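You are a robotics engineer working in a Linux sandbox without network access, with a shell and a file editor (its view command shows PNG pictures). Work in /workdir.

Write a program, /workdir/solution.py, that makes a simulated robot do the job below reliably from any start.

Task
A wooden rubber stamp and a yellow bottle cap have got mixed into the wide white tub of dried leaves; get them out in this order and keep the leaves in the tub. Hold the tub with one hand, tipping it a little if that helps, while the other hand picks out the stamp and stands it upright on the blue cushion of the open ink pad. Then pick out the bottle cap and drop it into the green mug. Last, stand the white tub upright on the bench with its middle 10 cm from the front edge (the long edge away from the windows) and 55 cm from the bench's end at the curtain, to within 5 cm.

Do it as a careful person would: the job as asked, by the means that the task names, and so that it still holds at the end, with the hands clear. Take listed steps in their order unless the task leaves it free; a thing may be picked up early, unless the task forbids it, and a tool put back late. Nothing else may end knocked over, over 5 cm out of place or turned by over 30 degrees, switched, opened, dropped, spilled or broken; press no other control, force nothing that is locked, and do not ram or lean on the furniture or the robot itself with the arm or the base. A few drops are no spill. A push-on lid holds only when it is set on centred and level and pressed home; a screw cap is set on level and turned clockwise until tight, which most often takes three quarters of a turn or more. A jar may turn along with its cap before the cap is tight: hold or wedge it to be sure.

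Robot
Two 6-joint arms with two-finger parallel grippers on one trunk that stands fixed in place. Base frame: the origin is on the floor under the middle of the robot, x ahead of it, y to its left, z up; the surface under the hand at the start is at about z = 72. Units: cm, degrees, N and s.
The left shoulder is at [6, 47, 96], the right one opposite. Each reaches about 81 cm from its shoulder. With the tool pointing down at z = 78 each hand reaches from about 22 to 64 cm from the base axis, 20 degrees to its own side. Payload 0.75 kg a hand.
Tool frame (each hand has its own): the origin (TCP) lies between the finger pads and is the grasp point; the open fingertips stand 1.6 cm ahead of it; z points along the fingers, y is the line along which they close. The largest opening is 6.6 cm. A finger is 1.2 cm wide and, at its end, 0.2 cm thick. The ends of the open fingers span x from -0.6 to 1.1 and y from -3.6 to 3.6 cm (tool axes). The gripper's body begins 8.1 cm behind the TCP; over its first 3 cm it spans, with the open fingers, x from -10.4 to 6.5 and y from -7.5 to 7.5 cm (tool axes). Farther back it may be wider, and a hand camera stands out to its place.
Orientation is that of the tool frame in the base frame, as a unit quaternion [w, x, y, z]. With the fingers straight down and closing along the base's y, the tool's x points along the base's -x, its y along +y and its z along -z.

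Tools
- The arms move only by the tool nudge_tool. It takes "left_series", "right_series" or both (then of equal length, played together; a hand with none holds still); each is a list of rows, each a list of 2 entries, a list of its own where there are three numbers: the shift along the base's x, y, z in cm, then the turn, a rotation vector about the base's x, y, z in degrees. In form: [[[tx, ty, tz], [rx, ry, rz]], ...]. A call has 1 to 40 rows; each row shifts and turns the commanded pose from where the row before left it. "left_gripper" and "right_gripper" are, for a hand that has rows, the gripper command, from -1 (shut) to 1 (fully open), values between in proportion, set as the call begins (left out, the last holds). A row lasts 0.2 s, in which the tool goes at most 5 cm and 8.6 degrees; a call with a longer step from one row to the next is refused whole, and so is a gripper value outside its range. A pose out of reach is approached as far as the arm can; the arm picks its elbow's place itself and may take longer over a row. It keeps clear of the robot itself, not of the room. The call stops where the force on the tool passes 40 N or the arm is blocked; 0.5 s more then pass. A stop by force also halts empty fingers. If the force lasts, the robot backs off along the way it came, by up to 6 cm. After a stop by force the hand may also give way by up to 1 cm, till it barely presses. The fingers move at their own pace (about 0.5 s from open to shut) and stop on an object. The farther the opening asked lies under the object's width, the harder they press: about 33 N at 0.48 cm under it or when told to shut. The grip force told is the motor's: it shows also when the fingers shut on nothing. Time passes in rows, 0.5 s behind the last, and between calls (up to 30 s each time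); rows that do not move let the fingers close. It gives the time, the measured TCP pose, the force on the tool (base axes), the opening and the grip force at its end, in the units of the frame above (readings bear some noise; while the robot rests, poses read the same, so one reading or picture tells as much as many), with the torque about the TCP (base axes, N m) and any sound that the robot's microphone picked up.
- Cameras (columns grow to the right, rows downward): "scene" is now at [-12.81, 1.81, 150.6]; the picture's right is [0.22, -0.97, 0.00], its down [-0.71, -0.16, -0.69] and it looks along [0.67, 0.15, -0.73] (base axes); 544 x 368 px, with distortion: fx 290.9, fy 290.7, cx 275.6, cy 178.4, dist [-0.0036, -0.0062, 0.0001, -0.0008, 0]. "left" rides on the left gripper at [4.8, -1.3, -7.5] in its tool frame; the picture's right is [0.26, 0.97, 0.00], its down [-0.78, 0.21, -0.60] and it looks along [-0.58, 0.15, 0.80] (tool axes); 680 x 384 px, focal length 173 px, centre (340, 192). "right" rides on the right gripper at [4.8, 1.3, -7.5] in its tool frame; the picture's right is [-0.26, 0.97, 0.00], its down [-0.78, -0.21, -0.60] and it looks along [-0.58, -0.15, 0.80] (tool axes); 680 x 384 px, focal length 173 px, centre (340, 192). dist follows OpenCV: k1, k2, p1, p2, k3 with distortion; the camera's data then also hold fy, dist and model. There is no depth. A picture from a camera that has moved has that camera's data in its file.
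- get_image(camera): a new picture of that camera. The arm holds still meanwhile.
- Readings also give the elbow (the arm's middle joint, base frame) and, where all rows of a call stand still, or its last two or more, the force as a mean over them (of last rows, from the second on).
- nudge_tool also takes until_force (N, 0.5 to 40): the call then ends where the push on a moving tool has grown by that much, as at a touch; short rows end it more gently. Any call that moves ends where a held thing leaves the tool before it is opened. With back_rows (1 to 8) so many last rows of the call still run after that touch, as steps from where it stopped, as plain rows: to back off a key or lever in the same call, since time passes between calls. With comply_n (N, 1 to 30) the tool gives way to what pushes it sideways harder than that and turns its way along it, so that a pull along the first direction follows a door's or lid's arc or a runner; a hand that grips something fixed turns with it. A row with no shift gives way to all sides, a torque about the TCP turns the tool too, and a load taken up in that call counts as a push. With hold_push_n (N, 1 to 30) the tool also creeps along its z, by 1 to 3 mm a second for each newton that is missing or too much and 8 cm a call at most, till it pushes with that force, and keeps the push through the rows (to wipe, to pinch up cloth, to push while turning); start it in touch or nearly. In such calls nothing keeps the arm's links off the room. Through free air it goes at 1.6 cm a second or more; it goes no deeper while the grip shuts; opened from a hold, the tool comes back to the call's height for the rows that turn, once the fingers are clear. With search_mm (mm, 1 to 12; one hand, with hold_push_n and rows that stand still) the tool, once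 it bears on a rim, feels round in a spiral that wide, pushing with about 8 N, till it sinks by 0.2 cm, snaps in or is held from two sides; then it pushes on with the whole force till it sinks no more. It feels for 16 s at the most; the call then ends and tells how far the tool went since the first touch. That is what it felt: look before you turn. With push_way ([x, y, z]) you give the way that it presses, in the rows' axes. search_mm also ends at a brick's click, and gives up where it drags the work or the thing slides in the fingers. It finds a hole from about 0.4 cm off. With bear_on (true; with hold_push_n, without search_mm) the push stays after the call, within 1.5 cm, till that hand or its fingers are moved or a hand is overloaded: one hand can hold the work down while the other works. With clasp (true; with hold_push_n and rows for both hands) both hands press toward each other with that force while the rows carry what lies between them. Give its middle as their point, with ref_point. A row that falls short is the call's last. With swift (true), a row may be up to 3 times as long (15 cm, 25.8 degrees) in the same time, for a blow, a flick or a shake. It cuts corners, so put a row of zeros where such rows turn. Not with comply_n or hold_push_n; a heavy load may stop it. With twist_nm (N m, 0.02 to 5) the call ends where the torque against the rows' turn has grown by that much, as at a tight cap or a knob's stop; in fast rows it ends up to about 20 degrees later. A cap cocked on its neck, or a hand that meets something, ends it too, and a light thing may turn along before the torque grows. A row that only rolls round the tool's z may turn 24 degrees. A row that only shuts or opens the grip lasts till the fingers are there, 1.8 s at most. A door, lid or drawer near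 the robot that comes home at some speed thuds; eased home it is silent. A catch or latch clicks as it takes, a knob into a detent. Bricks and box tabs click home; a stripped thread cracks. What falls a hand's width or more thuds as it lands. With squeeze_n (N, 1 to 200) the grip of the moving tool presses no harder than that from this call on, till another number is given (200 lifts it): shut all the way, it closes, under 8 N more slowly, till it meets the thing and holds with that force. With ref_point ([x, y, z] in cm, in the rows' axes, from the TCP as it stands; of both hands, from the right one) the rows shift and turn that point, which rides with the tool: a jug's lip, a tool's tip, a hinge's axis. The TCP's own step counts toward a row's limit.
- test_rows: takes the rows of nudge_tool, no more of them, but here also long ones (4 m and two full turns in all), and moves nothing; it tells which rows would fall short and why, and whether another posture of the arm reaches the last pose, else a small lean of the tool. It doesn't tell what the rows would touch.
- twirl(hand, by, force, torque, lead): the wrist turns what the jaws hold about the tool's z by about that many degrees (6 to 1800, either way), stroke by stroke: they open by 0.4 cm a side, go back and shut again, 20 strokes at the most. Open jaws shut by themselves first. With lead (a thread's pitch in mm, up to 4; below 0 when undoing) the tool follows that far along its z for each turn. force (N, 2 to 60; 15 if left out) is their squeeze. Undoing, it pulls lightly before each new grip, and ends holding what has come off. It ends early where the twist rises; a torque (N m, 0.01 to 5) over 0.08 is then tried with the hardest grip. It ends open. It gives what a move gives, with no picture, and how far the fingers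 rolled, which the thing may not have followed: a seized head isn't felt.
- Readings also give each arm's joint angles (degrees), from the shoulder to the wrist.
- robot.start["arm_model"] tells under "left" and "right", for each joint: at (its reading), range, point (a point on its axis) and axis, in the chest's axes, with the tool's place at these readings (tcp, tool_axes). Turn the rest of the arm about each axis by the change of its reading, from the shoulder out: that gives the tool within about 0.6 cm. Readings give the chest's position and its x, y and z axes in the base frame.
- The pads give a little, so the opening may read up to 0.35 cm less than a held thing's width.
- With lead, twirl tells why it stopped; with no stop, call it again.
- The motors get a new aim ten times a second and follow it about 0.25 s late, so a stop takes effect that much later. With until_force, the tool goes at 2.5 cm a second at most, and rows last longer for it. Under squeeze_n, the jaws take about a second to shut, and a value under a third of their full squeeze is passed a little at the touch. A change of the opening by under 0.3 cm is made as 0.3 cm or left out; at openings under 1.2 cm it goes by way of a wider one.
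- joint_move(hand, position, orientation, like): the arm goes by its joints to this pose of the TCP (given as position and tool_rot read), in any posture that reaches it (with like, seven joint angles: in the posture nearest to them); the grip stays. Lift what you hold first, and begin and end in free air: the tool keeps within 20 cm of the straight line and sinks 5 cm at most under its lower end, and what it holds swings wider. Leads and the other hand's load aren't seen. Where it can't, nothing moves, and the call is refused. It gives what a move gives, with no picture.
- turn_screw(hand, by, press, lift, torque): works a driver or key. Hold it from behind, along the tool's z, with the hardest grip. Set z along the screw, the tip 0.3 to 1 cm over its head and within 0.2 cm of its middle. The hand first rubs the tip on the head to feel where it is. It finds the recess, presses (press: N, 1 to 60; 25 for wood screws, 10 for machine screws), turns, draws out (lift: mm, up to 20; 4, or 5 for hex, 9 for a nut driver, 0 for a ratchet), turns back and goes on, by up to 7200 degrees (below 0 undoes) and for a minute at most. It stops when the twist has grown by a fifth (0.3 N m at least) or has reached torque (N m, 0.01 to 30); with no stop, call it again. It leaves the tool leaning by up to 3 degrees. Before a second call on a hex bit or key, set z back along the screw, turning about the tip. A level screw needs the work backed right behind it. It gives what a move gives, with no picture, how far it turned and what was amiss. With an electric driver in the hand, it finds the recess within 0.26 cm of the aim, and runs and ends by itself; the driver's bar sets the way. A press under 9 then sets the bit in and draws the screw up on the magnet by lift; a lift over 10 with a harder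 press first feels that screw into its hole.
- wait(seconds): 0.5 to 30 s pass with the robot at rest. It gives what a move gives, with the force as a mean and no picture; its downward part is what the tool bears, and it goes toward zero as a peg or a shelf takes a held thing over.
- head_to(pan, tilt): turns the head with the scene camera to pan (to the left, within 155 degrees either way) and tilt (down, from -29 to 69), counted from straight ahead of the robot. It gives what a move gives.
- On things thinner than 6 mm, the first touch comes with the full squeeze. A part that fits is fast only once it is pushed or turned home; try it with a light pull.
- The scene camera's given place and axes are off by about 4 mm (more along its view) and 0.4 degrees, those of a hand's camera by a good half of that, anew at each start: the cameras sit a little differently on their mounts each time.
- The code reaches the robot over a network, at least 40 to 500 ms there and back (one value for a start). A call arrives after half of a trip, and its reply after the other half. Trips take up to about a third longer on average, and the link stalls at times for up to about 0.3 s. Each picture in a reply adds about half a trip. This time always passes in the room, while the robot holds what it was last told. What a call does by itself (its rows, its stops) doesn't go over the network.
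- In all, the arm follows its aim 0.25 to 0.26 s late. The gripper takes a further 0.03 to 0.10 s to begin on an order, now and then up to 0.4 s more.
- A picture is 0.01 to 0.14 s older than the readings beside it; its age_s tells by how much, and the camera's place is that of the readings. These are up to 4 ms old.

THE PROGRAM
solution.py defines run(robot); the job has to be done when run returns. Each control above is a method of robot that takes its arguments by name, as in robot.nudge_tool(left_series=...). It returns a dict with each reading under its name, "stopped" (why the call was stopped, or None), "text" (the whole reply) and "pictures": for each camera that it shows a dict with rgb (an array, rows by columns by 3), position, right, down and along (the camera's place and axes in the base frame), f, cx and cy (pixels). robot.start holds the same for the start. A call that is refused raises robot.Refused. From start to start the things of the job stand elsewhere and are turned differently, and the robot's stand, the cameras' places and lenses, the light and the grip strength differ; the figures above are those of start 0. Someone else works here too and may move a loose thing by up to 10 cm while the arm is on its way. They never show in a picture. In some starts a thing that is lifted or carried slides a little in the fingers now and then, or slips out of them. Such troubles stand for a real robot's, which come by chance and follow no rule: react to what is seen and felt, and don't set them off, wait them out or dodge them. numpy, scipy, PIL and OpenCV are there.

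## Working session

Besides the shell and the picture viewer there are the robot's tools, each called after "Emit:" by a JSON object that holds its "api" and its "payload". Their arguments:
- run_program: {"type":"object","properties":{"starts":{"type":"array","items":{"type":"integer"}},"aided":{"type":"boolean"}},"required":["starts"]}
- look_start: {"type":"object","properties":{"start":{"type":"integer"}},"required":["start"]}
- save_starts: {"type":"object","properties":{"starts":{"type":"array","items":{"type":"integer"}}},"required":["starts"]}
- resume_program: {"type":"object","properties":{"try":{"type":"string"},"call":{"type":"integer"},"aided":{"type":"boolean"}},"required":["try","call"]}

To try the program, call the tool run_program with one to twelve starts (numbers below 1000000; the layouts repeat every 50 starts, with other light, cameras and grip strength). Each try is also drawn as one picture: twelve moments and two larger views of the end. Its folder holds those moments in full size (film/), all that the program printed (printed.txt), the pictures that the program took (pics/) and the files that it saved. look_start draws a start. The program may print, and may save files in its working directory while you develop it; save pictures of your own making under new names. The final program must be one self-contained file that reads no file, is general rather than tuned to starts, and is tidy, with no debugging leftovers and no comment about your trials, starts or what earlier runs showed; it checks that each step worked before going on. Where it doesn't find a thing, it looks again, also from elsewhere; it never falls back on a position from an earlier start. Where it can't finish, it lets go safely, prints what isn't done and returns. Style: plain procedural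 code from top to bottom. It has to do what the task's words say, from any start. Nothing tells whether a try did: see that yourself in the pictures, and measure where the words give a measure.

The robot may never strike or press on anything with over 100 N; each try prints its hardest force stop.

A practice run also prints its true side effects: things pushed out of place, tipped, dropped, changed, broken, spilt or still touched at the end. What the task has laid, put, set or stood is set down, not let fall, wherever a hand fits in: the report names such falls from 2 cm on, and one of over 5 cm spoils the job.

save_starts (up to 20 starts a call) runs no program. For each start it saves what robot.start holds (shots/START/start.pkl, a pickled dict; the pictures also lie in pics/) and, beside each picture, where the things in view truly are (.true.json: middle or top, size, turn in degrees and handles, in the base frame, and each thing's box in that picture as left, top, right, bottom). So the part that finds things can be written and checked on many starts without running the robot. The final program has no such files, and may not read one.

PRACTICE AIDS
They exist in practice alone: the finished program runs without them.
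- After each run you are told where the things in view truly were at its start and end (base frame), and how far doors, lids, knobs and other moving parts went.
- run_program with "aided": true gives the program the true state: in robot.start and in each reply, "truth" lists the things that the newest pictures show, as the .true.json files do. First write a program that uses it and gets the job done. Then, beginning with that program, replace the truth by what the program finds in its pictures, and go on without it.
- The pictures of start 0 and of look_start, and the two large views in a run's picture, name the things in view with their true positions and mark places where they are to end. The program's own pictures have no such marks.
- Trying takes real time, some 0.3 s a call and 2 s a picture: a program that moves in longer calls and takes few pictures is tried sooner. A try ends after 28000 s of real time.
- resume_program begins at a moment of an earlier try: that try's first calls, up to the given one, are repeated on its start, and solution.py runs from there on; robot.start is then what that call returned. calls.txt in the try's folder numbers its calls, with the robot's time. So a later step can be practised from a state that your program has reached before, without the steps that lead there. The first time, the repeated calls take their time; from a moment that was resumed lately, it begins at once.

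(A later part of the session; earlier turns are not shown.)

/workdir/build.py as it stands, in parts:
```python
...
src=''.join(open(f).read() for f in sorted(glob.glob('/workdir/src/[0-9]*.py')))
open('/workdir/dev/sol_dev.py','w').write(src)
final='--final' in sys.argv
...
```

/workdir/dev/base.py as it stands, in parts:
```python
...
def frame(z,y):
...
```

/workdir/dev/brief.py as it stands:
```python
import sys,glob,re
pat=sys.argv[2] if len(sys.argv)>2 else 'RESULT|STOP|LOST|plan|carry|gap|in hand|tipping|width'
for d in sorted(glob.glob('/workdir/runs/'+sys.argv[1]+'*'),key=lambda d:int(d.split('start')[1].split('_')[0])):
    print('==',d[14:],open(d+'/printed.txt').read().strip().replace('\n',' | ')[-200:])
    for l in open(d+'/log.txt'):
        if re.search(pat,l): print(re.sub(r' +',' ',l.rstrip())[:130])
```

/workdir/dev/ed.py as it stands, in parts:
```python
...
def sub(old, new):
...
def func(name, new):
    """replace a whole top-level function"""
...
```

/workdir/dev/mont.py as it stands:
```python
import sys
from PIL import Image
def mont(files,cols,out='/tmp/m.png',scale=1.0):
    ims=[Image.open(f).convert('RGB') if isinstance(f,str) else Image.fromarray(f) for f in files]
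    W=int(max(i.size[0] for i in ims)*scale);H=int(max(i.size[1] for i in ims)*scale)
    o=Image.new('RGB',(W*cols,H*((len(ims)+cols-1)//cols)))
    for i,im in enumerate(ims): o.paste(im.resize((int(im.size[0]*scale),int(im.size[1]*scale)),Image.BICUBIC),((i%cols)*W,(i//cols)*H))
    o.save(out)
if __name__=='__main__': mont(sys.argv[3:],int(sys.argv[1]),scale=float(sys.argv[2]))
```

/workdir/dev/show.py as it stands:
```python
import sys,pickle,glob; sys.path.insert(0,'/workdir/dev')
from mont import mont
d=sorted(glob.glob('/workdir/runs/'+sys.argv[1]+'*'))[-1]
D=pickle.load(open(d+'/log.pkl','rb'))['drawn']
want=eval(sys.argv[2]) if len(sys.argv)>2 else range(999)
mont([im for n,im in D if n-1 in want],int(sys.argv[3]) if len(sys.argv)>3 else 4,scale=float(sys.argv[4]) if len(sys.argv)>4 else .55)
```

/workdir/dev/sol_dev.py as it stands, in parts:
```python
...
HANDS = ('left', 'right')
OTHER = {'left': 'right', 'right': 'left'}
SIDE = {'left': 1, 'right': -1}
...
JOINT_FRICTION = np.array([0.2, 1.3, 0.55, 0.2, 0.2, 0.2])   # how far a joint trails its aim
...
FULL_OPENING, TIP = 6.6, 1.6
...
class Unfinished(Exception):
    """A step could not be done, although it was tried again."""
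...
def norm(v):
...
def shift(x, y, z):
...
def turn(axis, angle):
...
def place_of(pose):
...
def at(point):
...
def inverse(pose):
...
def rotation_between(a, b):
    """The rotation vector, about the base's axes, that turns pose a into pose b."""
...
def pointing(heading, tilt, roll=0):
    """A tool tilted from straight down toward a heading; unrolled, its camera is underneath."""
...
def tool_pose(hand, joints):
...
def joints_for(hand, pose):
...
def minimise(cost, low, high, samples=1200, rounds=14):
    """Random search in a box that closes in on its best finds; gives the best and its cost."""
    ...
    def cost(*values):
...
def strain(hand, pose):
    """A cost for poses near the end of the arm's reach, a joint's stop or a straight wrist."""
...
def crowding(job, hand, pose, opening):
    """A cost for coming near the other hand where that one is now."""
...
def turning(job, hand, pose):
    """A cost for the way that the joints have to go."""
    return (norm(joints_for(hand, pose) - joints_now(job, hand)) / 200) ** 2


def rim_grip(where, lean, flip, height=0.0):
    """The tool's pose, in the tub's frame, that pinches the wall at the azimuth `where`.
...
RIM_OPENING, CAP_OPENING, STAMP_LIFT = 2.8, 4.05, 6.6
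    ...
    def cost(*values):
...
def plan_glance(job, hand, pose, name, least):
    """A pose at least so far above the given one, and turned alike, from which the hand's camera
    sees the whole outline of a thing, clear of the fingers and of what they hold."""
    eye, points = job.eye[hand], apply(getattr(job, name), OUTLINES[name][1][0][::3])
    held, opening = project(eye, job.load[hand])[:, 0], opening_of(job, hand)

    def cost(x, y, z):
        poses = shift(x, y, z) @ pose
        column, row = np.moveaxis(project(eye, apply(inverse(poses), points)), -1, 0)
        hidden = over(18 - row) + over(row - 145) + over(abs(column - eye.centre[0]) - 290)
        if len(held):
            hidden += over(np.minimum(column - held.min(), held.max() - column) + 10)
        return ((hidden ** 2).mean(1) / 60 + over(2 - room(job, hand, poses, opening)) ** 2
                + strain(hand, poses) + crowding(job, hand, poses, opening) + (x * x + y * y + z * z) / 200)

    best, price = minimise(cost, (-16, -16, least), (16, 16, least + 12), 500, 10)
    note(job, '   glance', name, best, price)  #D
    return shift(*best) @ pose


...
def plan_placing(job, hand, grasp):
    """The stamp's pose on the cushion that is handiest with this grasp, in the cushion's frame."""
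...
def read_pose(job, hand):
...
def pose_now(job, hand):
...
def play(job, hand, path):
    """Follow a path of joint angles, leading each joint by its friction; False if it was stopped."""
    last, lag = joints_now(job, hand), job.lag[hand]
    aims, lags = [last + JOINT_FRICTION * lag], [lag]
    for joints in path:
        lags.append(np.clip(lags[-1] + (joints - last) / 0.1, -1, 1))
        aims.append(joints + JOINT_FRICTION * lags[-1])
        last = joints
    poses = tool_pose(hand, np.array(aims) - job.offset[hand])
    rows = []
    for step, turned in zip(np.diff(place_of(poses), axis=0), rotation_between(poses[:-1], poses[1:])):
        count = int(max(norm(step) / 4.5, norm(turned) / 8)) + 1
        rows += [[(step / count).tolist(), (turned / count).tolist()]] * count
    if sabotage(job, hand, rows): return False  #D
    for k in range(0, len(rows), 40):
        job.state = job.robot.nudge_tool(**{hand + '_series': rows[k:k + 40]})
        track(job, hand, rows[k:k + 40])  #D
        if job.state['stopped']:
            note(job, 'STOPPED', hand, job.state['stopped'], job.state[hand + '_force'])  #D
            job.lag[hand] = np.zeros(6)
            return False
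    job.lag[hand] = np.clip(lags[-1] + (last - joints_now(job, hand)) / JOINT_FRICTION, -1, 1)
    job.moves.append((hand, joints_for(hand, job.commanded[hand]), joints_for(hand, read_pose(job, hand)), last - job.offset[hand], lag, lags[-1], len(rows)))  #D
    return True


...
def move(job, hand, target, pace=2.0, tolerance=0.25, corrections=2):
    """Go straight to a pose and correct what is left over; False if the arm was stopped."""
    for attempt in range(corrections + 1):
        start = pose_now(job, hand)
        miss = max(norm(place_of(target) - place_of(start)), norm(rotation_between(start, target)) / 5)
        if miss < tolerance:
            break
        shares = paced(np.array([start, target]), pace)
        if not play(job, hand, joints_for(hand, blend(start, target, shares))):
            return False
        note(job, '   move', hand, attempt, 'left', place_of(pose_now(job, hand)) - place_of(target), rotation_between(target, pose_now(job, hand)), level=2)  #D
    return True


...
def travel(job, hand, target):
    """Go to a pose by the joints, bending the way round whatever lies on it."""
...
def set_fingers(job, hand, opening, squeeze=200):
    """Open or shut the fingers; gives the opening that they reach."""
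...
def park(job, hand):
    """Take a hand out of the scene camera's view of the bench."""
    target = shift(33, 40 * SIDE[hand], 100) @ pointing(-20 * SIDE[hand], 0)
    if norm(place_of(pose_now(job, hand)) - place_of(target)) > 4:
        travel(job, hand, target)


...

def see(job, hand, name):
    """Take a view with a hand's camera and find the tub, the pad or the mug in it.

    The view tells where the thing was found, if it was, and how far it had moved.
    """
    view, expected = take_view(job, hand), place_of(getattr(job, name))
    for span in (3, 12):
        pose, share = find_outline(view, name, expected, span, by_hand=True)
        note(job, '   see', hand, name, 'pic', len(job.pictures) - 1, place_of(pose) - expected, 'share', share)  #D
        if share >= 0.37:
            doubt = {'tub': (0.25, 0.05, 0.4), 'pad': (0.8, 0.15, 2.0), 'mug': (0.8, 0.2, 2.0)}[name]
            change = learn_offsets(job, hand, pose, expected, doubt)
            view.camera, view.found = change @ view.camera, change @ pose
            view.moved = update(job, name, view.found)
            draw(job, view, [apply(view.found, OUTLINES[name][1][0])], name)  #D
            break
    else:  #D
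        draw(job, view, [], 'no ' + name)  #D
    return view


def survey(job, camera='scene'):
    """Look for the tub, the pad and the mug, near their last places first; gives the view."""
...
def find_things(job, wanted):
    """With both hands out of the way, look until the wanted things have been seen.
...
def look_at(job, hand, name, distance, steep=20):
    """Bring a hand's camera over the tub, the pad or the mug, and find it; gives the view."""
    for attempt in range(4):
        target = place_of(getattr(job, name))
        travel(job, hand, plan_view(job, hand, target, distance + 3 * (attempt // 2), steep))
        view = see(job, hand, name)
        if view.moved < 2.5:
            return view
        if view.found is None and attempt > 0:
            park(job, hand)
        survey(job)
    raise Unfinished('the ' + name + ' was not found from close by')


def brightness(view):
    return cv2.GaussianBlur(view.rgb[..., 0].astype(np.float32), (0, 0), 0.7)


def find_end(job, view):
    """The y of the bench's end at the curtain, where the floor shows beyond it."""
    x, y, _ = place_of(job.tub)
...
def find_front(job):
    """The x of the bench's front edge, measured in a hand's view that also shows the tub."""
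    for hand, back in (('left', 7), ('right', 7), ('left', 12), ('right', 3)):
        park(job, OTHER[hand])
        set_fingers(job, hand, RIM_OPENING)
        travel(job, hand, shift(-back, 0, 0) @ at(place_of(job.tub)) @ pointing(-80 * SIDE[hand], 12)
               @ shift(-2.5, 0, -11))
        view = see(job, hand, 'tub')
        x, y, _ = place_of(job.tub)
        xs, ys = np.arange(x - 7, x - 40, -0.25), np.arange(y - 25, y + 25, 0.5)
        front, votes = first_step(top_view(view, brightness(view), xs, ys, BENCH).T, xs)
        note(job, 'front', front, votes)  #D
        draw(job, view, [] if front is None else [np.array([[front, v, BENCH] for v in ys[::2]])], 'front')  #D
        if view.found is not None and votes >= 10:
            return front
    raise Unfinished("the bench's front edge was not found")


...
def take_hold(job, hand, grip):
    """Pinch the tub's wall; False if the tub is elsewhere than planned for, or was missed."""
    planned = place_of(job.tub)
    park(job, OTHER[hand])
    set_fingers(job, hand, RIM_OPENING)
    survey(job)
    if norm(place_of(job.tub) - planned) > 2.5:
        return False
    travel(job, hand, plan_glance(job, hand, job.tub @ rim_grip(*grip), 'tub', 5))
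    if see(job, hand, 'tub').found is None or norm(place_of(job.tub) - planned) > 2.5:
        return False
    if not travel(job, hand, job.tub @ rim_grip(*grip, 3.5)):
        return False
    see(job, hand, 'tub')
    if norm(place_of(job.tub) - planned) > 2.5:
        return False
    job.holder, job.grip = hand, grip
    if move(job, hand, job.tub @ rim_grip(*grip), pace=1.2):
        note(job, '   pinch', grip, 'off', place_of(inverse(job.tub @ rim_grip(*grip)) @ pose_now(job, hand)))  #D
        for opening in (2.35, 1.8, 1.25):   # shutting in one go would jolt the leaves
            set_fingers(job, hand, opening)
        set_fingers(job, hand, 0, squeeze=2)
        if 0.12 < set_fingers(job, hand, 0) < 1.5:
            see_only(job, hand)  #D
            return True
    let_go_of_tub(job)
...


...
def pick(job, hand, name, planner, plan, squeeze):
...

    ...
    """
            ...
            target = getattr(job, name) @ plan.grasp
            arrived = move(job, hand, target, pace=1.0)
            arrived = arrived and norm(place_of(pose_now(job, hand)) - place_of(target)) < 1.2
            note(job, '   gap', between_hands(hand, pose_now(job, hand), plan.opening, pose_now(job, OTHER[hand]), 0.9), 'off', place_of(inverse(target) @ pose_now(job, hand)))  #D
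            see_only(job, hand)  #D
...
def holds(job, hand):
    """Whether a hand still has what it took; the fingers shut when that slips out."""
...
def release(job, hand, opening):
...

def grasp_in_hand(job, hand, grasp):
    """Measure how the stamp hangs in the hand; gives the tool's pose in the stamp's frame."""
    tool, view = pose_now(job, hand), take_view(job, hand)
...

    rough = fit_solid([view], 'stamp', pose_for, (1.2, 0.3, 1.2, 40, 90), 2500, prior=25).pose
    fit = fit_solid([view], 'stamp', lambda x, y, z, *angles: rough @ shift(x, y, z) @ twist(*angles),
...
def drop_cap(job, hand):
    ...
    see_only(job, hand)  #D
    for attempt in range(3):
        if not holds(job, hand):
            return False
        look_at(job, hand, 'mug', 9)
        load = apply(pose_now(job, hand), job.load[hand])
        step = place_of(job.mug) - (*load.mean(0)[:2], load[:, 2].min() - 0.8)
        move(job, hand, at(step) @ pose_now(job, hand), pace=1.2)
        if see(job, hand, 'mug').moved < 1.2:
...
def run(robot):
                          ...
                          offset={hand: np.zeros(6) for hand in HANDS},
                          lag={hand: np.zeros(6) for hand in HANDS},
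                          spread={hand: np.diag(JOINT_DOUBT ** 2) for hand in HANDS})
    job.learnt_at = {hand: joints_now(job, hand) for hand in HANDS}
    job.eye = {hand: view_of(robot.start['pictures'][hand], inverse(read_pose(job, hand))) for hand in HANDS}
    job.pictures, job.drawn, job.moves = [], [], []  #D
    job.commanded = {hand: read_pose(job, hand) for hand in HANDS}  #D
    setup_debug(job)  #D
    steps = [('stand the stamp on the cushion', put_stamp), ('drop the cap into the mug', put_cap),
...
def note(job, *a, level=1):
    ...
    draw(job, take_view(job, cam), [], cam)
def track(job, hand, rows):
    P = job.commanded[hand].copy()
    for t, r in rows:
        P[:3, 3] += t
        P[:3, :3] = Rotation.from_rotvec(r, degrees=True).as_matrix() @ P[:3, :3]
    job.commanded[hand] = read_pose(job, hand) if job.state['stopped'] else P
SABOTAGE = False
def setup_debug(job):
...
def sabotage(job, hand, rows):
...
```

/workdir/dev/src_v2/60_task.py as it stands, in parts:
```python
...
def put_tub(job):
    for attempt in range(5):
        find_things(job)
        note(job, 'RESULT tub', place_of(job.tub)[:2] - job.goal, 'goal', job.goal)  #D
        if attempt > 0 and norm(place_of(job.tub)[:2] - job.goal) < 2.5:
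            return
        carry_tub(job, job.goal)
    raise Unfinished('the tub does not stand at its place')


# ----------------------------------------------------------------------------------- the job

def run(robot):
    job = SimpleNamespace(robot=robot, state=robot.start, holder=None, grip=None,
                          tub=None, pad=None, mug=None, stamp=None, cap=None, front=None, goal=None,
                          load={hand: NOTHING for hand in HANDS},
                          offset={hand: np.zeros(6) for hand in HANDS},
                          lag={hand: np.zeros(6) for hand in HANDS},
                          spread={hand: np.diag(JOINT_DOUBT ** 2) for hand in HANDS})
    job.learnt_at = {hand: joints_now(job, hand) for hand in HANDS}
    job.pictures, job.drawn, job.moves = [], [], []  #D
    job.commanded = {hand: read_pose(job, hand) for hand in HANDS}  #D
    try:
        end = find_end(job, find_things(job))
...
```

```bash
cd /workdir && cp -r src dev/src_v4 && cat > dev/e4.py <<'EOF'
import sys; sys.path.insert(0,'/workdir/dev')
from ed import *
func('joints_now','''
def joints_read(job, hand):
    return joints_for(hand, read_pose(job, hand))


def joints_now(job, hand):
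    """The joint angles, corrected by what the hand's camera has told about them."""
    return joints_read(job, hand) + job.offset[hand]
''')
func('play','''
def lead_of(job, hand):
    """How far each joint's aim lies ahead of it, as a share of its friction."""
    return np.clip((job.aim[hand] - joints_read(job, hand)) / JOINT_FRICTION, -1, 1)


def send(job, hand, aims):
    """Take the arm's aim through a row of joint angles; False if the arm was stopped."""
    start = joints_read(job, hand) + JOINT_FRICTION * lead_of(job, hand)
    poses, rows = tool_pose(hand, np.vstack([start, aims])), []
    for step, turned in zip(np.diff(place_of(poses), axis=0), rotation_between(poses[:-1], poses[1:])):
        count = int(max(norm(step) / 4.5, norm(turned) / 8)) + 1
        rows += [[(step / count).tolist(), (turned / count).tolist()]] * count
    if sabotage(job, hand, rows): return False  #D
    for k in range(0, len(rows), 40):
        job.state = job.robot.nudge_tool(**{hand + '_series': rows[k:k + 40]})
        if job.state['stopped']:
            note(job, 'STOPPED', hand, job.state['stopped'], job.state[hand + '_force'])  #D
            job.aim[hand] = joints_read(job, hand)
            return False
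    job.aim[hand] = aims[-1]
    return True


def play(job, hand, path):
    """Follow a path of joint angles, leading each joint by its friction; False if it was stopped."""
    last, lead, aims = joints_now(job, hand), lead_of(job, hand), []
    for joints in path:
        last, lead = joints, np.clip(lead + (joints - last) / 0.1, -1, 1)
        aims.append(joints + JOINT_FRICTION * lead - job.offset[hand])
    return send(job, hand, aims)


def rest(job, hand):
    """Take the lead off the joints, since they creep after it, but for a light push downward."""
    send(job, hand, [joints_read(job, hand) + JOINT_FRICTION * (0, 0.4, 0, 0, 0, 0)])


def is_at(job, hand, target, tolerance):
    """Whether a hand is within so many cm of a pose; 5 degrees count as 1 cm."""
    pose = pose_now(job, hand)
    return max(norm(place_of(target) - place_of(pose)), norm(rotation_between(pose, target)) / 5) < tolerance
''')
sub('''        start = pose_now(job, hand)
        miss = max(norm(place_of(target) - place_of(start)), norm(rotation_between(start, target)) / 5)
        if miss < tolerance:
            break
''','''        if is_at(job, hand, target, tolerance):
            break
        start = pose_now(job, hand)
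''')
sub('''    if norm(place_of(pose_now(job, hand)) - place_of(target)) > 4:
        travel(job, hand, target)
''','''    for attempt in range(3):
        if is_at(job, hand, target, 4):
            return
        if attempt > 0:
            move(job, hand, pose_now(job, hand) @ shift(0, 0, -4), corrections=0)
        travel(job, hand, target)
''')
sub('''                          lag={hand: np.zeros(6) for hand in HANDS},
''','')
sub('''    job.learnt_at = {hand: joints_now(job, hand) for hand in HANDS}
''','''    job.aim = {hand: joints_read(job, hand) for hand in HANDS}
    job.learnt_at = dict(job.aim)
''')
sub('''    job.commanded = {hand: read_pose(job, hand) for hand in HANDS}  #D
''','')
sub('''def track(job, hand, rows):
    P = job.commanded[hand].copy()
    for t, r in rows:
        P[:3, 3] += t
        P[:3, :3] = Rotation.from_rotvec(r, degrees=True).as_matrix() @ P[:3, :3]
    job.commanded[hand] = read_pose(job, hand) if job.state['stopped'] else P
''','')
sub('''    job.lag[hand] = np.zeros(6)
    return True
def dump''','''    job.aim[hand] = joints_read(job, hand)
    return True
def dump''')
# front edge
sub('''    for hand, back in (('left', 7), ('right', 7), ('left', 12), ('right', 3)):
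        park(job, OTHER[hand])
        set_fingers(job, hand, RIM_OPENING)
        travel(job, hand, shift(-back, 0, 0) @ at(place_of(job.tub)) @ pointing(-80 * SIDE[hand], 12)
               @ shift(-2.5, 0, -11))
''','''    first = 'left' if place_of(job.tub)[1] > 0 else 'right'
    for hand, back in ((first, 7), (OTHER[first], 7), (first, 12), (OTHER[first], 10)):
        park(job, OTHER[hand])
        set_fingers(job, hand, RIM_OPENING)
        survey(job)
        poses = (at(place_of(job.tub) - (back, 0, 0)) @ pointing(-80 * SIDE[hand], np.arange(12, 40, 4))
                 @ shift(-2.5, 0, -11))
        travel(job, hand, poses[(strain(hand, poses) < 0.3).argmax()])
''')
sub('''        set_fingers(job, hand, RIM_OPENING)
        survey(job)
        poses = (at''','''        set_fingers(job, hand, RIM_OPENING)
        poses = (at''')
sub('''        if view.found is not None and votes >= 10:
            return front
''','''        if view.found is not None and votes >= 10:
            return front
        find_things(job, ['tub'])
''')
sub('''(OTHER[first], 10)):
        park(job, OTHER[hand])
''','''(OTHER[first], 10)):
''')
# hold
sub('''    if move(job, hand, job.tub @ rim_grip(*grip), pace=1.2):
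''','''    target = job.tub @ rim_grip(*grip)
    if move(job, hand, target, pace=1.2) and is_at(job, hand, target, 1.2):
        rest(job, hand)
''')
sub('''            arrived = move(job, hand, target, pace=1.0)
            arrived = arrived and norm(place_of(pose_now(job, hand)) - place_of(target)) < 1.2
''','''            arrived = move(job, hand, target, pace=1.0) and is_at(job, hand, target, 1.2)
''')
# see with a least share
sub('def see(job, hand, name):','def see(job, hand, name, least=0.37):')
sub('if share >= 0.37:','if share >= least:')
# glance with tilt
sub('''    def cost(x, y, z):
        poses = shift(x, y, z) @ pose
''','''    def cost(x, y, z, tilt):
        poses = shift(x, y, z) @ pose @ turn('y', tilt)
''')
sub('''                + strain(hand, poses) + crowding(job, hand, poses, opening) + (x * x + y * y + z * z) / 200)

    best, price = minimise(cost, (-16, -16, least), (16, 16, least + 12), 500, 10)
''','''                + strain(hand, poses) + crowding(job, hand, poses, opening)
                + (x * x + y * y + z * z) / 200 + (tilt / 12) ** 2)

    best, price = minimise(cost, (-16, -16, least, -35), (16, 16, least + 12, 35), 700, 12)
''')
sub("return shift(*best) @ pose\n","return shift(*best[:3]) @ pose @ turn('y', best[3])\n")
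sub('''"""A pose at least so far above the given one, and turned alike, from which the hand's camera
    sees the whole outline''','''"""A pose at least so far above the given one, and turned much alike, from which the hand's camera
    sees the whole outline''')
# in hand
sub('def grasp_in_hand(job, hand, grasp):\n    """Measure how the stamp hangs in the hand; gives the tool\'s pose in the stamp\'s frame."""',
 'def grasp_in_hand(job, hand, grasp, spun=20):\n    """Measure how the stamp hangs in the hand; gives the tool\'s pose in the stamp\'s frame.\n\n    `spun` tells how far the stamp may have turned about its own axis.\n    """')
sub('(1.2, 0.3, 1.2, 40, 90), 2500','(1.2, 0.3, 1.2, 40, spun), 2500')
sub('''    for attempt in range(4):
        if not holds(job, hand):
            return
        grasp = grasp_in_hand(job, hand, grasp)
        place = plan_placing(job, hand, grasp)
        travel(job, hand, plan_glance(job, hand, job.pad @ place @ grasp, 'pad', 4 + attempt))
        if see(job, hand, 'pad').moved < 3:
            break
        survey(job)
    travel(job, hand, shift(0, 0, 3) @ job.pad @ place @ grasp)
    for height in (1.2, -0.4):
        if not holds(job, hand):
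            return
        grasp = grasp_in_hand(job, hand, grasp)
        move(job, hand, shift(0, 0, height) @ job.pad @ place @ grasp, pace=1.0, corrections=1)
    job.stamp = pose_now(job, hand) @ inverse(grasp)
    release(job, hand, FULL_OPENING)
''','''    for attempt in range(5):
        if not holds(job, hand):
            return
        grasp = grasp_in_hand(job, hand, grasp, 20 if attempt else 90)
        place = plan_placing(job, hand, grasp)
        travel(job, hand, plan_glance(job, hand, job.pad @ place @ grasp, 'pad', 4 + attempt))
        if see(job, hand, 'pad', 0.6 - 0.06 * attempt).moved > 3:
            survey(job)
            continue
        travel(job, hand, shift(0, 0, 3) @ job.pad @ place @ grasp)
        for height in (1.2, -0.4):
            if not holds(job, hand):
                return
            grasp = grasp_in_hand(job, hand, grasp)
            move(job, hand, shift(0, 0, height) @ job.pad @ place @ grasp, pace=1.0, corrections=1)
        if is_at(job, hand, job.pad @ place @ grasp, 1.5):
            job.stamp = pose_now(job, hand) @ inverse(grasp)
            release(job, hand, FULL_OPENING)
            return
        move(job, hand, shift(0, 0, 4) @ pose_now(job, hand), corrections=0)
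    raise Unfinished('the cushion could not be reached with the stamp')
''')
EOF
python dev/e4.py && python build.py --lib; grep -n "job.lag\|job.moves" src/*.py; python dev/brief.py 028 "RESULT|STOP|LOST|SABOTAGE|plan |patches|stamp up|in hand|refit stamp" | grep -v "^$" | awk '/start21/,/start22/' | cut -c1-150
```

```text
lines 1580
unused: []
src/60_task.py:294:    job.pictures, job.drawn, job.moves = [], [], []  #D
src/70_debug.py:44:    pickle.dump(dict(pictures=job.pictures, drawn=job.drawn, moves=job.moves), open('log.pkl', 'wb'))
== 028_start21 he stamp could not be stood on the cushion. Not done: stand the stamp on the cushion; drop the cap into the mug; stand the tub at its p
 16.5 stamp up [49.8 6.38 78.6] 86.9 share 0.95 score 821.7 | fallen [48.9 6.89 79.5] 10.0 0.91 739.2
 16.5 RESULT stamp [27.8 -2.30 5.20] -44.4 0.00
 16.5 plan stamp True 4.24 [180.0 36.8 22.7 0.00 0.30 0.39 -0.28 -81.4 44.2 0.02 0.00 0.00]
 16.5 plan moved stamp 1.34 [161.2 37.4 6.23 0.00 0.30 0.60 -3.56 -163.6 -34.5 0.92 -5.29 0.47]
 58.4 stamp up [44.6 6.57 78.6] -45.9 share 0.62 score 293.7 | fallen [44.5 6.73 79.0] 10.2 0.67 328.0
 58.4 RESULT stamp [24.3 -6.04 5.20] 2.84 0.00
 58.4 plan stamp True 0.94 [-64.0 35.9 11.9 0.00 0.30 0.49 0.11 -165.5 -36.2 0.59 0.00 0.00]
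 93.5 refit stamp [-0.24 0.04 -0.16] share 0.56
 93.5 replan stamp 0.89 [-64.0 38.3 10.2 0.00 0.30 0.12 1.06 -91.2 -47.0 0.07 0.00 0.00]
 97.4 refit stamp [-0.08 -0.61 -0.11] share 0.62
 97.4 replan stamp 1.65 [-63.0 36.9 11.4 0.00 0.30 0.40 -0.04 -262.4 -54.0 0.42 0.00 0.00]
 99.7 refit stamp [0.03 0.19 -0.10] share 0.58
114.0 SABOTAGE left [41.9 7.40 85.1]
114.0 LOST left
131.3 patches stamp [[[42.3 7.00 73.5] 0.92] [[26.8 6.25 73.5] 0.01] [[26.8 36.8 73.5] 0.00]]
137.9 stamp up [41.0 6.98 78.6] 45.9 share 0.94 score 783.5 | fallen [39.1 6.59 78.2] 42.0 0.96 1092.3
143.9 stamp up [41.2 7.00 78.6] 68.7 share 0.78 score 1234.1 | fallen [39.1 6.55 78.2] 42.0 0.93 1983.0
143.9 RESULT stamp [20.6 -10.2 4.79] -38.4 42.0
143.9 plan stamp True 2.89 [-66.3 66.4 -38.7 0.36 -0.59 0.31 -0.29 -77.4 50.0 0.19 0.00 0.00]
194.3 refit stamp [0.43 0.08 0.05] share 0.91
194.3 replan stamp 2.28 [-65.9 67.6 -39.1 0.23 -0.25 0.31 -0.35 -59.4 20.3 0.96 0.00 0.00]
196.8 refit stamp [-0.02 0.02 0.12] share 0.90
214.8 in hand [0.55 0.06 -0.67] [-12.8 -7.12 -15.2] 0.95 width 2.94
222.4 in hand [0.05 0.16 -0.05] [-2.43 -2.99 -1.15] 0.93 width 2.91
224.3 in hand [-0.09 0.00 0.09] [0.75 1.77 -0.03] 0.92 width 2.91
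246.5 stamp up [36.3 31.3 78.2] 74.4 share 0.41 score 48.2 | fallen [36.9 33.7 74.4] 100.0 0.46 96.8
254.0 patches stamp [[[36.5 35.8 73.5] 0.73] [[26.8 7.00 73.5] 0.01] [[26.8 20.2 73.5] 0.00]]
256.5 stamp up [36.5 34.2 78.2] 58.6 share 0.62 score 283.7 | fallen [37.4 35.5 74.6] 100.0 0.71 331.6
256.5 RESULT stamp [-2.77 5.68 4.80] -71.8 0.00
256.5 plan stamp False 0.51 [-20.8 17.7 6.20 0.00 0.30 0.94 -0.16 -149.9 -3.37 0.38 0.00 0.00]
262.6 refit stamp [0.33 0.30 -1.00] share 0.45
262.6 replan stamp 0.17 [-22.1 25.1 6.97 0.00 0.30 0.72 -0.39 -95.5 -2.12 0.04 0.00 0.00]
265.0 refit stamp [2.41 2.50 -0.93] share 0.40
269.2 stamp up [36.7 34.4 78.2] 51.9 share 0.56 score 226.2 | fallen [36.5 34.1 78.7] 10.0 0.58 234.8
269.2 RESULT stamp [-2.79 5.93 4.80] -78.5 0.00
269.2 plan stamp False 0.20 [-18.6 26.0 8.95 0.00 0.30 0.57 -0.58 -219.1 -7.45 0.61 0.00 0.00]
274.1 refit stamp [1.28 1.84 -0.11] share 0.36
276.6 stamp up [36.3 34.0 78.2] 50.7 share 0.54 score 204.6 | fallen [36.3 34.0 78.6] 10.0 0.56 214.6
276.6 RESULT stamp [-2.58 5.50 4.80] -79.2 0.00
276.6 plan stamp False 0.20 [-17.7 25.7 9.20 0.00 0.30 0.51 -0.58 -209.1 -5.62 0.82 0.00 0.00]
281.5 refit stamp [1.57 2.22 -0.10] share 0.35
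284.0 stamp up [36.2 34.3 78.2] 56.9 share 0.53 score 190.8 | fallen [36.1 34.3 78.7] 10.1 0.55 207.5
284.0 RESULT stamp [-2.80 5.55 4.80] -73.1 0.00
284.0 plan stamp False 0.18 [-22.7 25.0 6.31 0.00 0.30 0.82 -0.42 -74.7 -15.7 0.89 0.00 0.00]
288.7 refit stamp [1.44 1.88 -0.03] share 0.35
291.2 stamp up [36.2 34.2 78.2] 63.0 share 0.53 score 191.4 | fallen [36.0 34.2 78.7] 10.0 0.55 210.7
291.2 RESULT stamp [-2.67 5.59 4.80] -67.9 0.00
291.2 plan stamp False 0.15 [-26.7 25.3 4.81 0.00 0.30 0.83 -0.33 -196.4 0.03 0.19 0.00 0.00]
296.0 refit stamp [1.43 2.18 -0.05] share 0.34
298.5 stamp up [36.4 34.1 78.2] 50.6 share 0.52 score 181.2 | fallen [36.1 34.2 78.7] 10.0 0.54 195.6
298.5 RESULT stamp [-2.53 5.71 4.80] -80.6 0.00
298.5 plan stamp False 0.22 [65.6 27.5 7.22 0.00 0.30 0.41 0.58 -258.0 -22.8 0.37 0.00 0.00]
305.1 refit stamp [-0.15 1.30 -0.99] share 0.46
305.1 replan stamp 0.13 [64.3 29.4 6.81 0.00 0.30 0.41 0.47 -273.9 -14.8 0.63 0.00 0.00]
307.4 refit stamp [-0.90 0.42 -1.00] share 0.54
307.4 replan stamp 0.13 [64.5 29.0 7.85 0.00 0.30 0.05 0.45 -185.0 -50.2 0.81 0.00 0.00]
309.5 refit stamp [-0.01 0.58 -0.78] share 0.59
309.5 replan stamp 0.56 [61.2 12.2 -3.41 0.00 0.30 0.36 0.99 -157.6 14.1 0.33 0.00 0.00]
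312.7 refit stamp [0.39 -1.69 -0.72] share 0.68
312.7 replan stamp 2.29 [21.2 7.76 -26.8 0.00 0.30 0.35 0.69 -217.7 -15.5 0.95 0.00 0.00]
316.3 stamp up [36.8 33.7 78.2] 58.7 share 0.59 score 258.1 | fallen [37.2 33.6 78.3] 10.0 0.63 269.2
316.3 RESULT stamp [-2.39 6.03 4.80] -72.1 0.00
316.3 plan stamp False 0.20 [64.3 28.3 10.8 0.00 0.30 0.08 0.67 -99.4 4.36 0.41 0.00 0.00]
320.4 refit stamp [-0.60 1.13 -0.13] share 0.43
320.4 replan stamp 0.18 [63.2 30.1 10.4 0.00 0.30 0.23 0.57 -167.9 -27.4 0.66 0.00 0.00]
322.4 refit stamp [-0.65 0.56 -1.00] share 0.50
322.4 replan stamp 0.17 [63.4 29.9 10.9 0.00 0.30 0.20 0.60 -153.6 -32.5 0.57 0.00 0.00]
324.4 refit stamp [-0.43 0.36 -0.95] share 0.54
324.4 replan stamp 0.17 [63.5 29.9 11.5 0.00 0.30 0.27 0.55 -147.6 -48.3 0.85 0.00 0.00]
326.4 refit stamp [-0.01 0.06 -0.64] share 0.56
326.4 replan stamp 0.58 [56.6 10.8 -1.04 0.00 0.30 0.27 1.00 -262.9 1.98 0.14 0.00 0.00]
330.4 stamp up [36.6 33.6 78.2] 62.3 share 0.55 score 240.5 | fallen [37.3 35.0 74.7] 100.0 0.71 325.3
334.9 stamp up [36.4 33.3 78.2] 64.3 share 0.59 score 599.6 | fallen [37.2 34.9 74.2] 100.0 0.69 771.8
334.9 RESULT stamp [-3.32 7.13 0.78] 21.5 100.0
334.9 plan stamp False 1.24 [79.9 60.3 -3.24 0.05 -0.70 0.84 0.95 -53.7 -16.2 0.49 0.00 0.00]
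344.6 refit stamp [-0.05 -0.02 -0.09] share 0.75
344.6 replan stamp 0.77 [89.4 59.6 16.9 0.12 -0.68 0.35 1.10 -175.5 11.7 0.69 0.00 0.00]
347.4 refit stamp [-0.02 0.06 -0.03] share 0.75
355.0 in hand [0.00 0.32 0.08] [-19.8 -0.29 24.7] 0.86 width 2.70
363.3 in hand [0.21 0.99 0.52] [-24.1 -7.33 -73.1] 0.49 width 2.70
367.2 in hand [-0.08 0.44 0.71] [10.6 -15.5 24.1] 0.49 width 2.70
373.9 in hand [-0.63 0.25 0.80] [5.22 -6.07 -78.6] 0.24 width 2.72
383.7 in hand [-0.21 0.37 1.71] [-15.8 18.5 92.2] 0.68 width 2.73
394.9 in hand [0.39 0.37 0.46] [0.50 -2.50 -7.87] 0.61 width 2.73
411.1 stamp up [40.1 31.0 78.2] 61.0 share 0.00 score -285.6 | fallen [42.0 32.0 78.6] 60.5 0.00 -120.0
418.4 patches stamp [[[30.5 19.8 73.5] 0.76] [[26.8 24.5 73.5] 0.02] [[33.0 25.2 73.5] 0.01]]
421.7 stamp up [30.8 20.2 78.2] -81.5 share 0.66 score 322.4 | fallen [27.7 24.6 78.1] 66.8 0.57 369.4
421.7 RESULT stamp [3.32 -7.38 4.80] -29.6 0.00
421.7 plan stamp False 0.35 [-35.1 21.1 -6.29 0.00 0.30 0.08 -0.28 -223.6 33.6 0.38 0.00 0.00]
428.5 refit stamp [-2.50 -2.48 1.00] share 0.58
428.5 replan stamp 0.04 [-46.4 27.9 -1.45 0.00 0.30 0.01 -0.04 -120.1 -51.8 1.00 0.00 0.00]
430.9 refit stamp [-0.78 -1.62 0.99] share 0.71
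430.9 replan stamp 0.02 [-53.4 29.5 -0.38 0.00 0.30 0.09 -0.05 -253.1 -51.4 0.29 0.00 0.00]
433.5 refit stamp [0.15 -1.65 1.00] share 0.73
433.5 replan stamp 0.02 [-59.1 29.8 -0.11 0.00 0.30 0.23 -0.05 -112.3 -52.4 0.01 0.00 0.00]
436.2 refit stamp [0.50 -1.96 1.00] share 0.73
436.2 replan stamp 0.03 [-63.4 29.9 0.00 0.00 0.30 0.24 -0.06 -236.6 -10.4 0.05 0.00 0.00]
== 028_start22 Done: the stamp is on the cushion, the cap in the mug and the tub at its place. | time 493.0 pictures 67
```

```bash
cd /workdir && cat > /tmp/q.py <<'EOF'
import sys,pickle,glob,re; sys.path.insert(0,'/workdir/dev')
import numpy as np, cv2
out=[]
for run,idx in (('028_start21',None),):
    d=pickle.load(open(glob.glob('/workdir/runs/'+run+'*')[0]+'/log.pkl','rb'))
    print([ (n-1) for n,im in d['drawn']])
EOF
python /tmp/q.py; grep -n "pic " runs/028_start21/log.txt | awk '{print $1,$2,$4,$5,$7}' | head -60 | tr '\n' ';'; python dev/show.py 028_start21 "[2,9,14,15,16,19,20,21,27,28,29,31,33,35,36,37]" 4 0.6
```

```text
[0, 1, 2, 3, 4, 5, 6, 7, 8, 9, 10, 11, 12, 13, 14, 15, 16, 17, 18, 19, 20, 21, 22, 23, 24, 25, 26, 27, 28, 29, 30, 31, 32, 33, 34, 35, 36, 37, 38, 39, 40, 41, 42, 43, 44, 45, 46, 47, 48, 49, 50, 51, 52, 53, 54, 55, 56, 57, 58, 59, 60, 61, 62, 63, 64, 65, 66, 67, 68, 69, 70, 71, 72, 73, 74, 75, 76, 77, 78, 79, 80, 81, 82]
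7: 14.5 left tub 1;10: 16.5 left tub 2;22: 25.8 left tub 4;24: 27.7 left tub 5;47: 58.4 left tub 9;59: 74.5 right tub 11;61: 76.4 right tub 12;73: 93.5 left tub 14;79: 97.4 left tub 15;84: 99.7 left tub 16;107:137.9 see tub pic [-0.18;110:143.9 see tub pic [0.53;123:171.0 see tub pic [-0.53;127:175.4 see tub pic [0.36;141:194.3 see tub pic [0.30;145:196.8 see tub pic [0.01;158:219.9 see pad pic [-1.29;171:246.5 see pad pic [0.33;178:256.5 see pad pic [-0.08;184:262.6 see pad pic [-0.53;185:262.6 see pad pic [-0.55;188:265.0 see pad pic [0.45;189:265.0 see pad pic [0.32;192:269.2 see pad pic [-0.11;193:269.2 see pad pic [-1.50;198:274.1 see pad pic [0.00;201:276.6 see pad pic [-1.71;202:276.6 see pad pic [-2.55;207:281.5 see pad pic [0.05;210:284.0 see pad pic [-0.99;211:284.0 see pad pic [-1.54;216:288.7 see pad pic [-0.06;219:291.2 see pad pic [-0.10;220:291.2 see pad pic [-0.88;225:296.0 see pad pic [0.04;228:298.5 see pad pic [-1.00;229:298.5 see pad pic [-0.07;235:305.1 see pad pic [0.09;236:305.1 see pad pic [-1.01;239:307.4 see pad pic [-1.10;240:307.4 see pad pic [-0.04;243:309.5 see pad pic [-0.04;244:309.5 see pad pic [-0.04;248:312.7 see pad pic [-1.05;249:312.7 see pad pic [-0.09;253:316.3 see pad pic [-0.01;259:320.4 see pad pic [-0.16;263:322.4 see pad pic [0.10;264:322.4 see pad pic [0.08;267:324.4 see pad pic [-0.14;268:324.4 see pad pic [-0.45;271:326.4 see pad pic [-0.25;272:326.4 see pad pic [-0.25;276:330.4 see pad pic [0.22;277:330.4 see pad pic [0.20;279:334.9 see pad pic [0.41;285:344.6 see pad pic [-0.19;289:347.4 see pad pic [0.06;300:363.3 see pad pic [1.15;301:363.3 see pad pic [0.80;
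```

View /tmp/m.png

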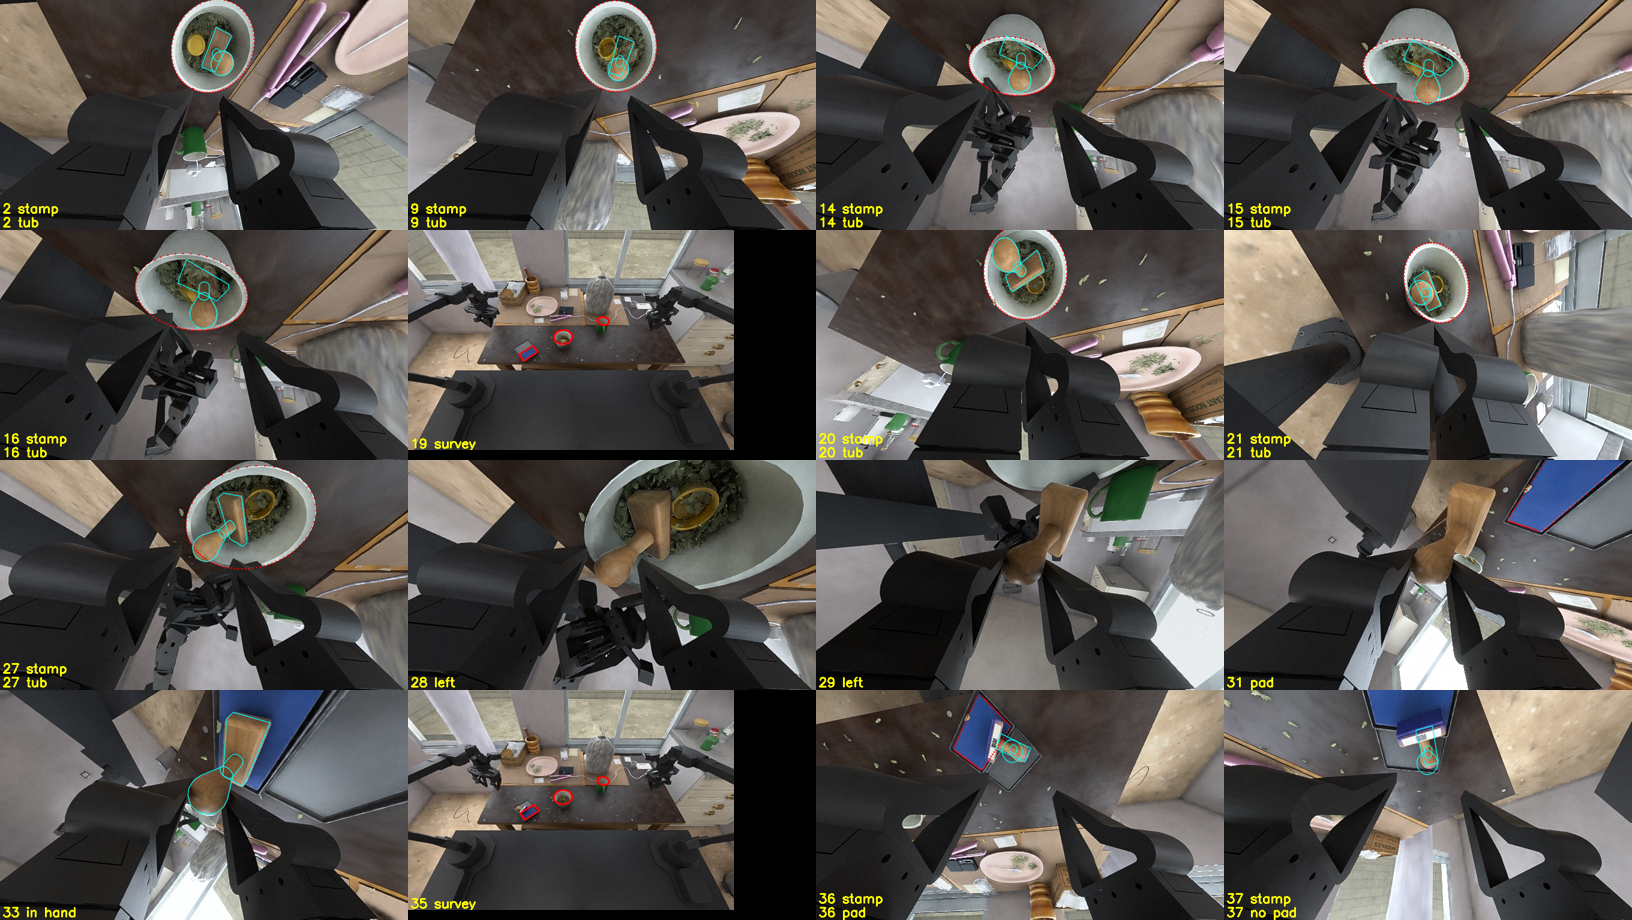

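```bash
cd /workdir && python - <<'EOF'
import sys; sys.path.insert(0,'/workdir/dev')
from ed import *
sub("job.pictures, job.drawn, job.moves = [], [], []","job.pictures, job.drawn = [], []")
sub(", moves=job.moves)",")")
EOF
python build.py && python dev/leaves.py 028
```

```text
lines 1580
unused: []
028_start21 [3] [4] p-0 C [6] [7] p-36 stamp X [13] [12] p+50 stamp [18] [6] [7] [16] [16] [16]
028_start22 [0] [0] p-40 stamp X [2] [2] p-38 stamp [2] p+0 C [3] [3] p-55 X [3] cap [3] [3] p-0 C [3] [3]
028_start23 [2] [3] p+1 [3] p+0 C [4] [4] p-41 X [5] [6] p-31 stamp [3] p+13 C [5] [5] p-0 C [6] [7] p-54 X [7] [7] p+0 C [7] [7] p-44 cap [26] [28] p-0 C [19] [19]
028_start24 [1] [1] p-38 stamp X [5]
028_start25 [0] [1] p+41 stamp X [1] [1] p-45 stamp
```

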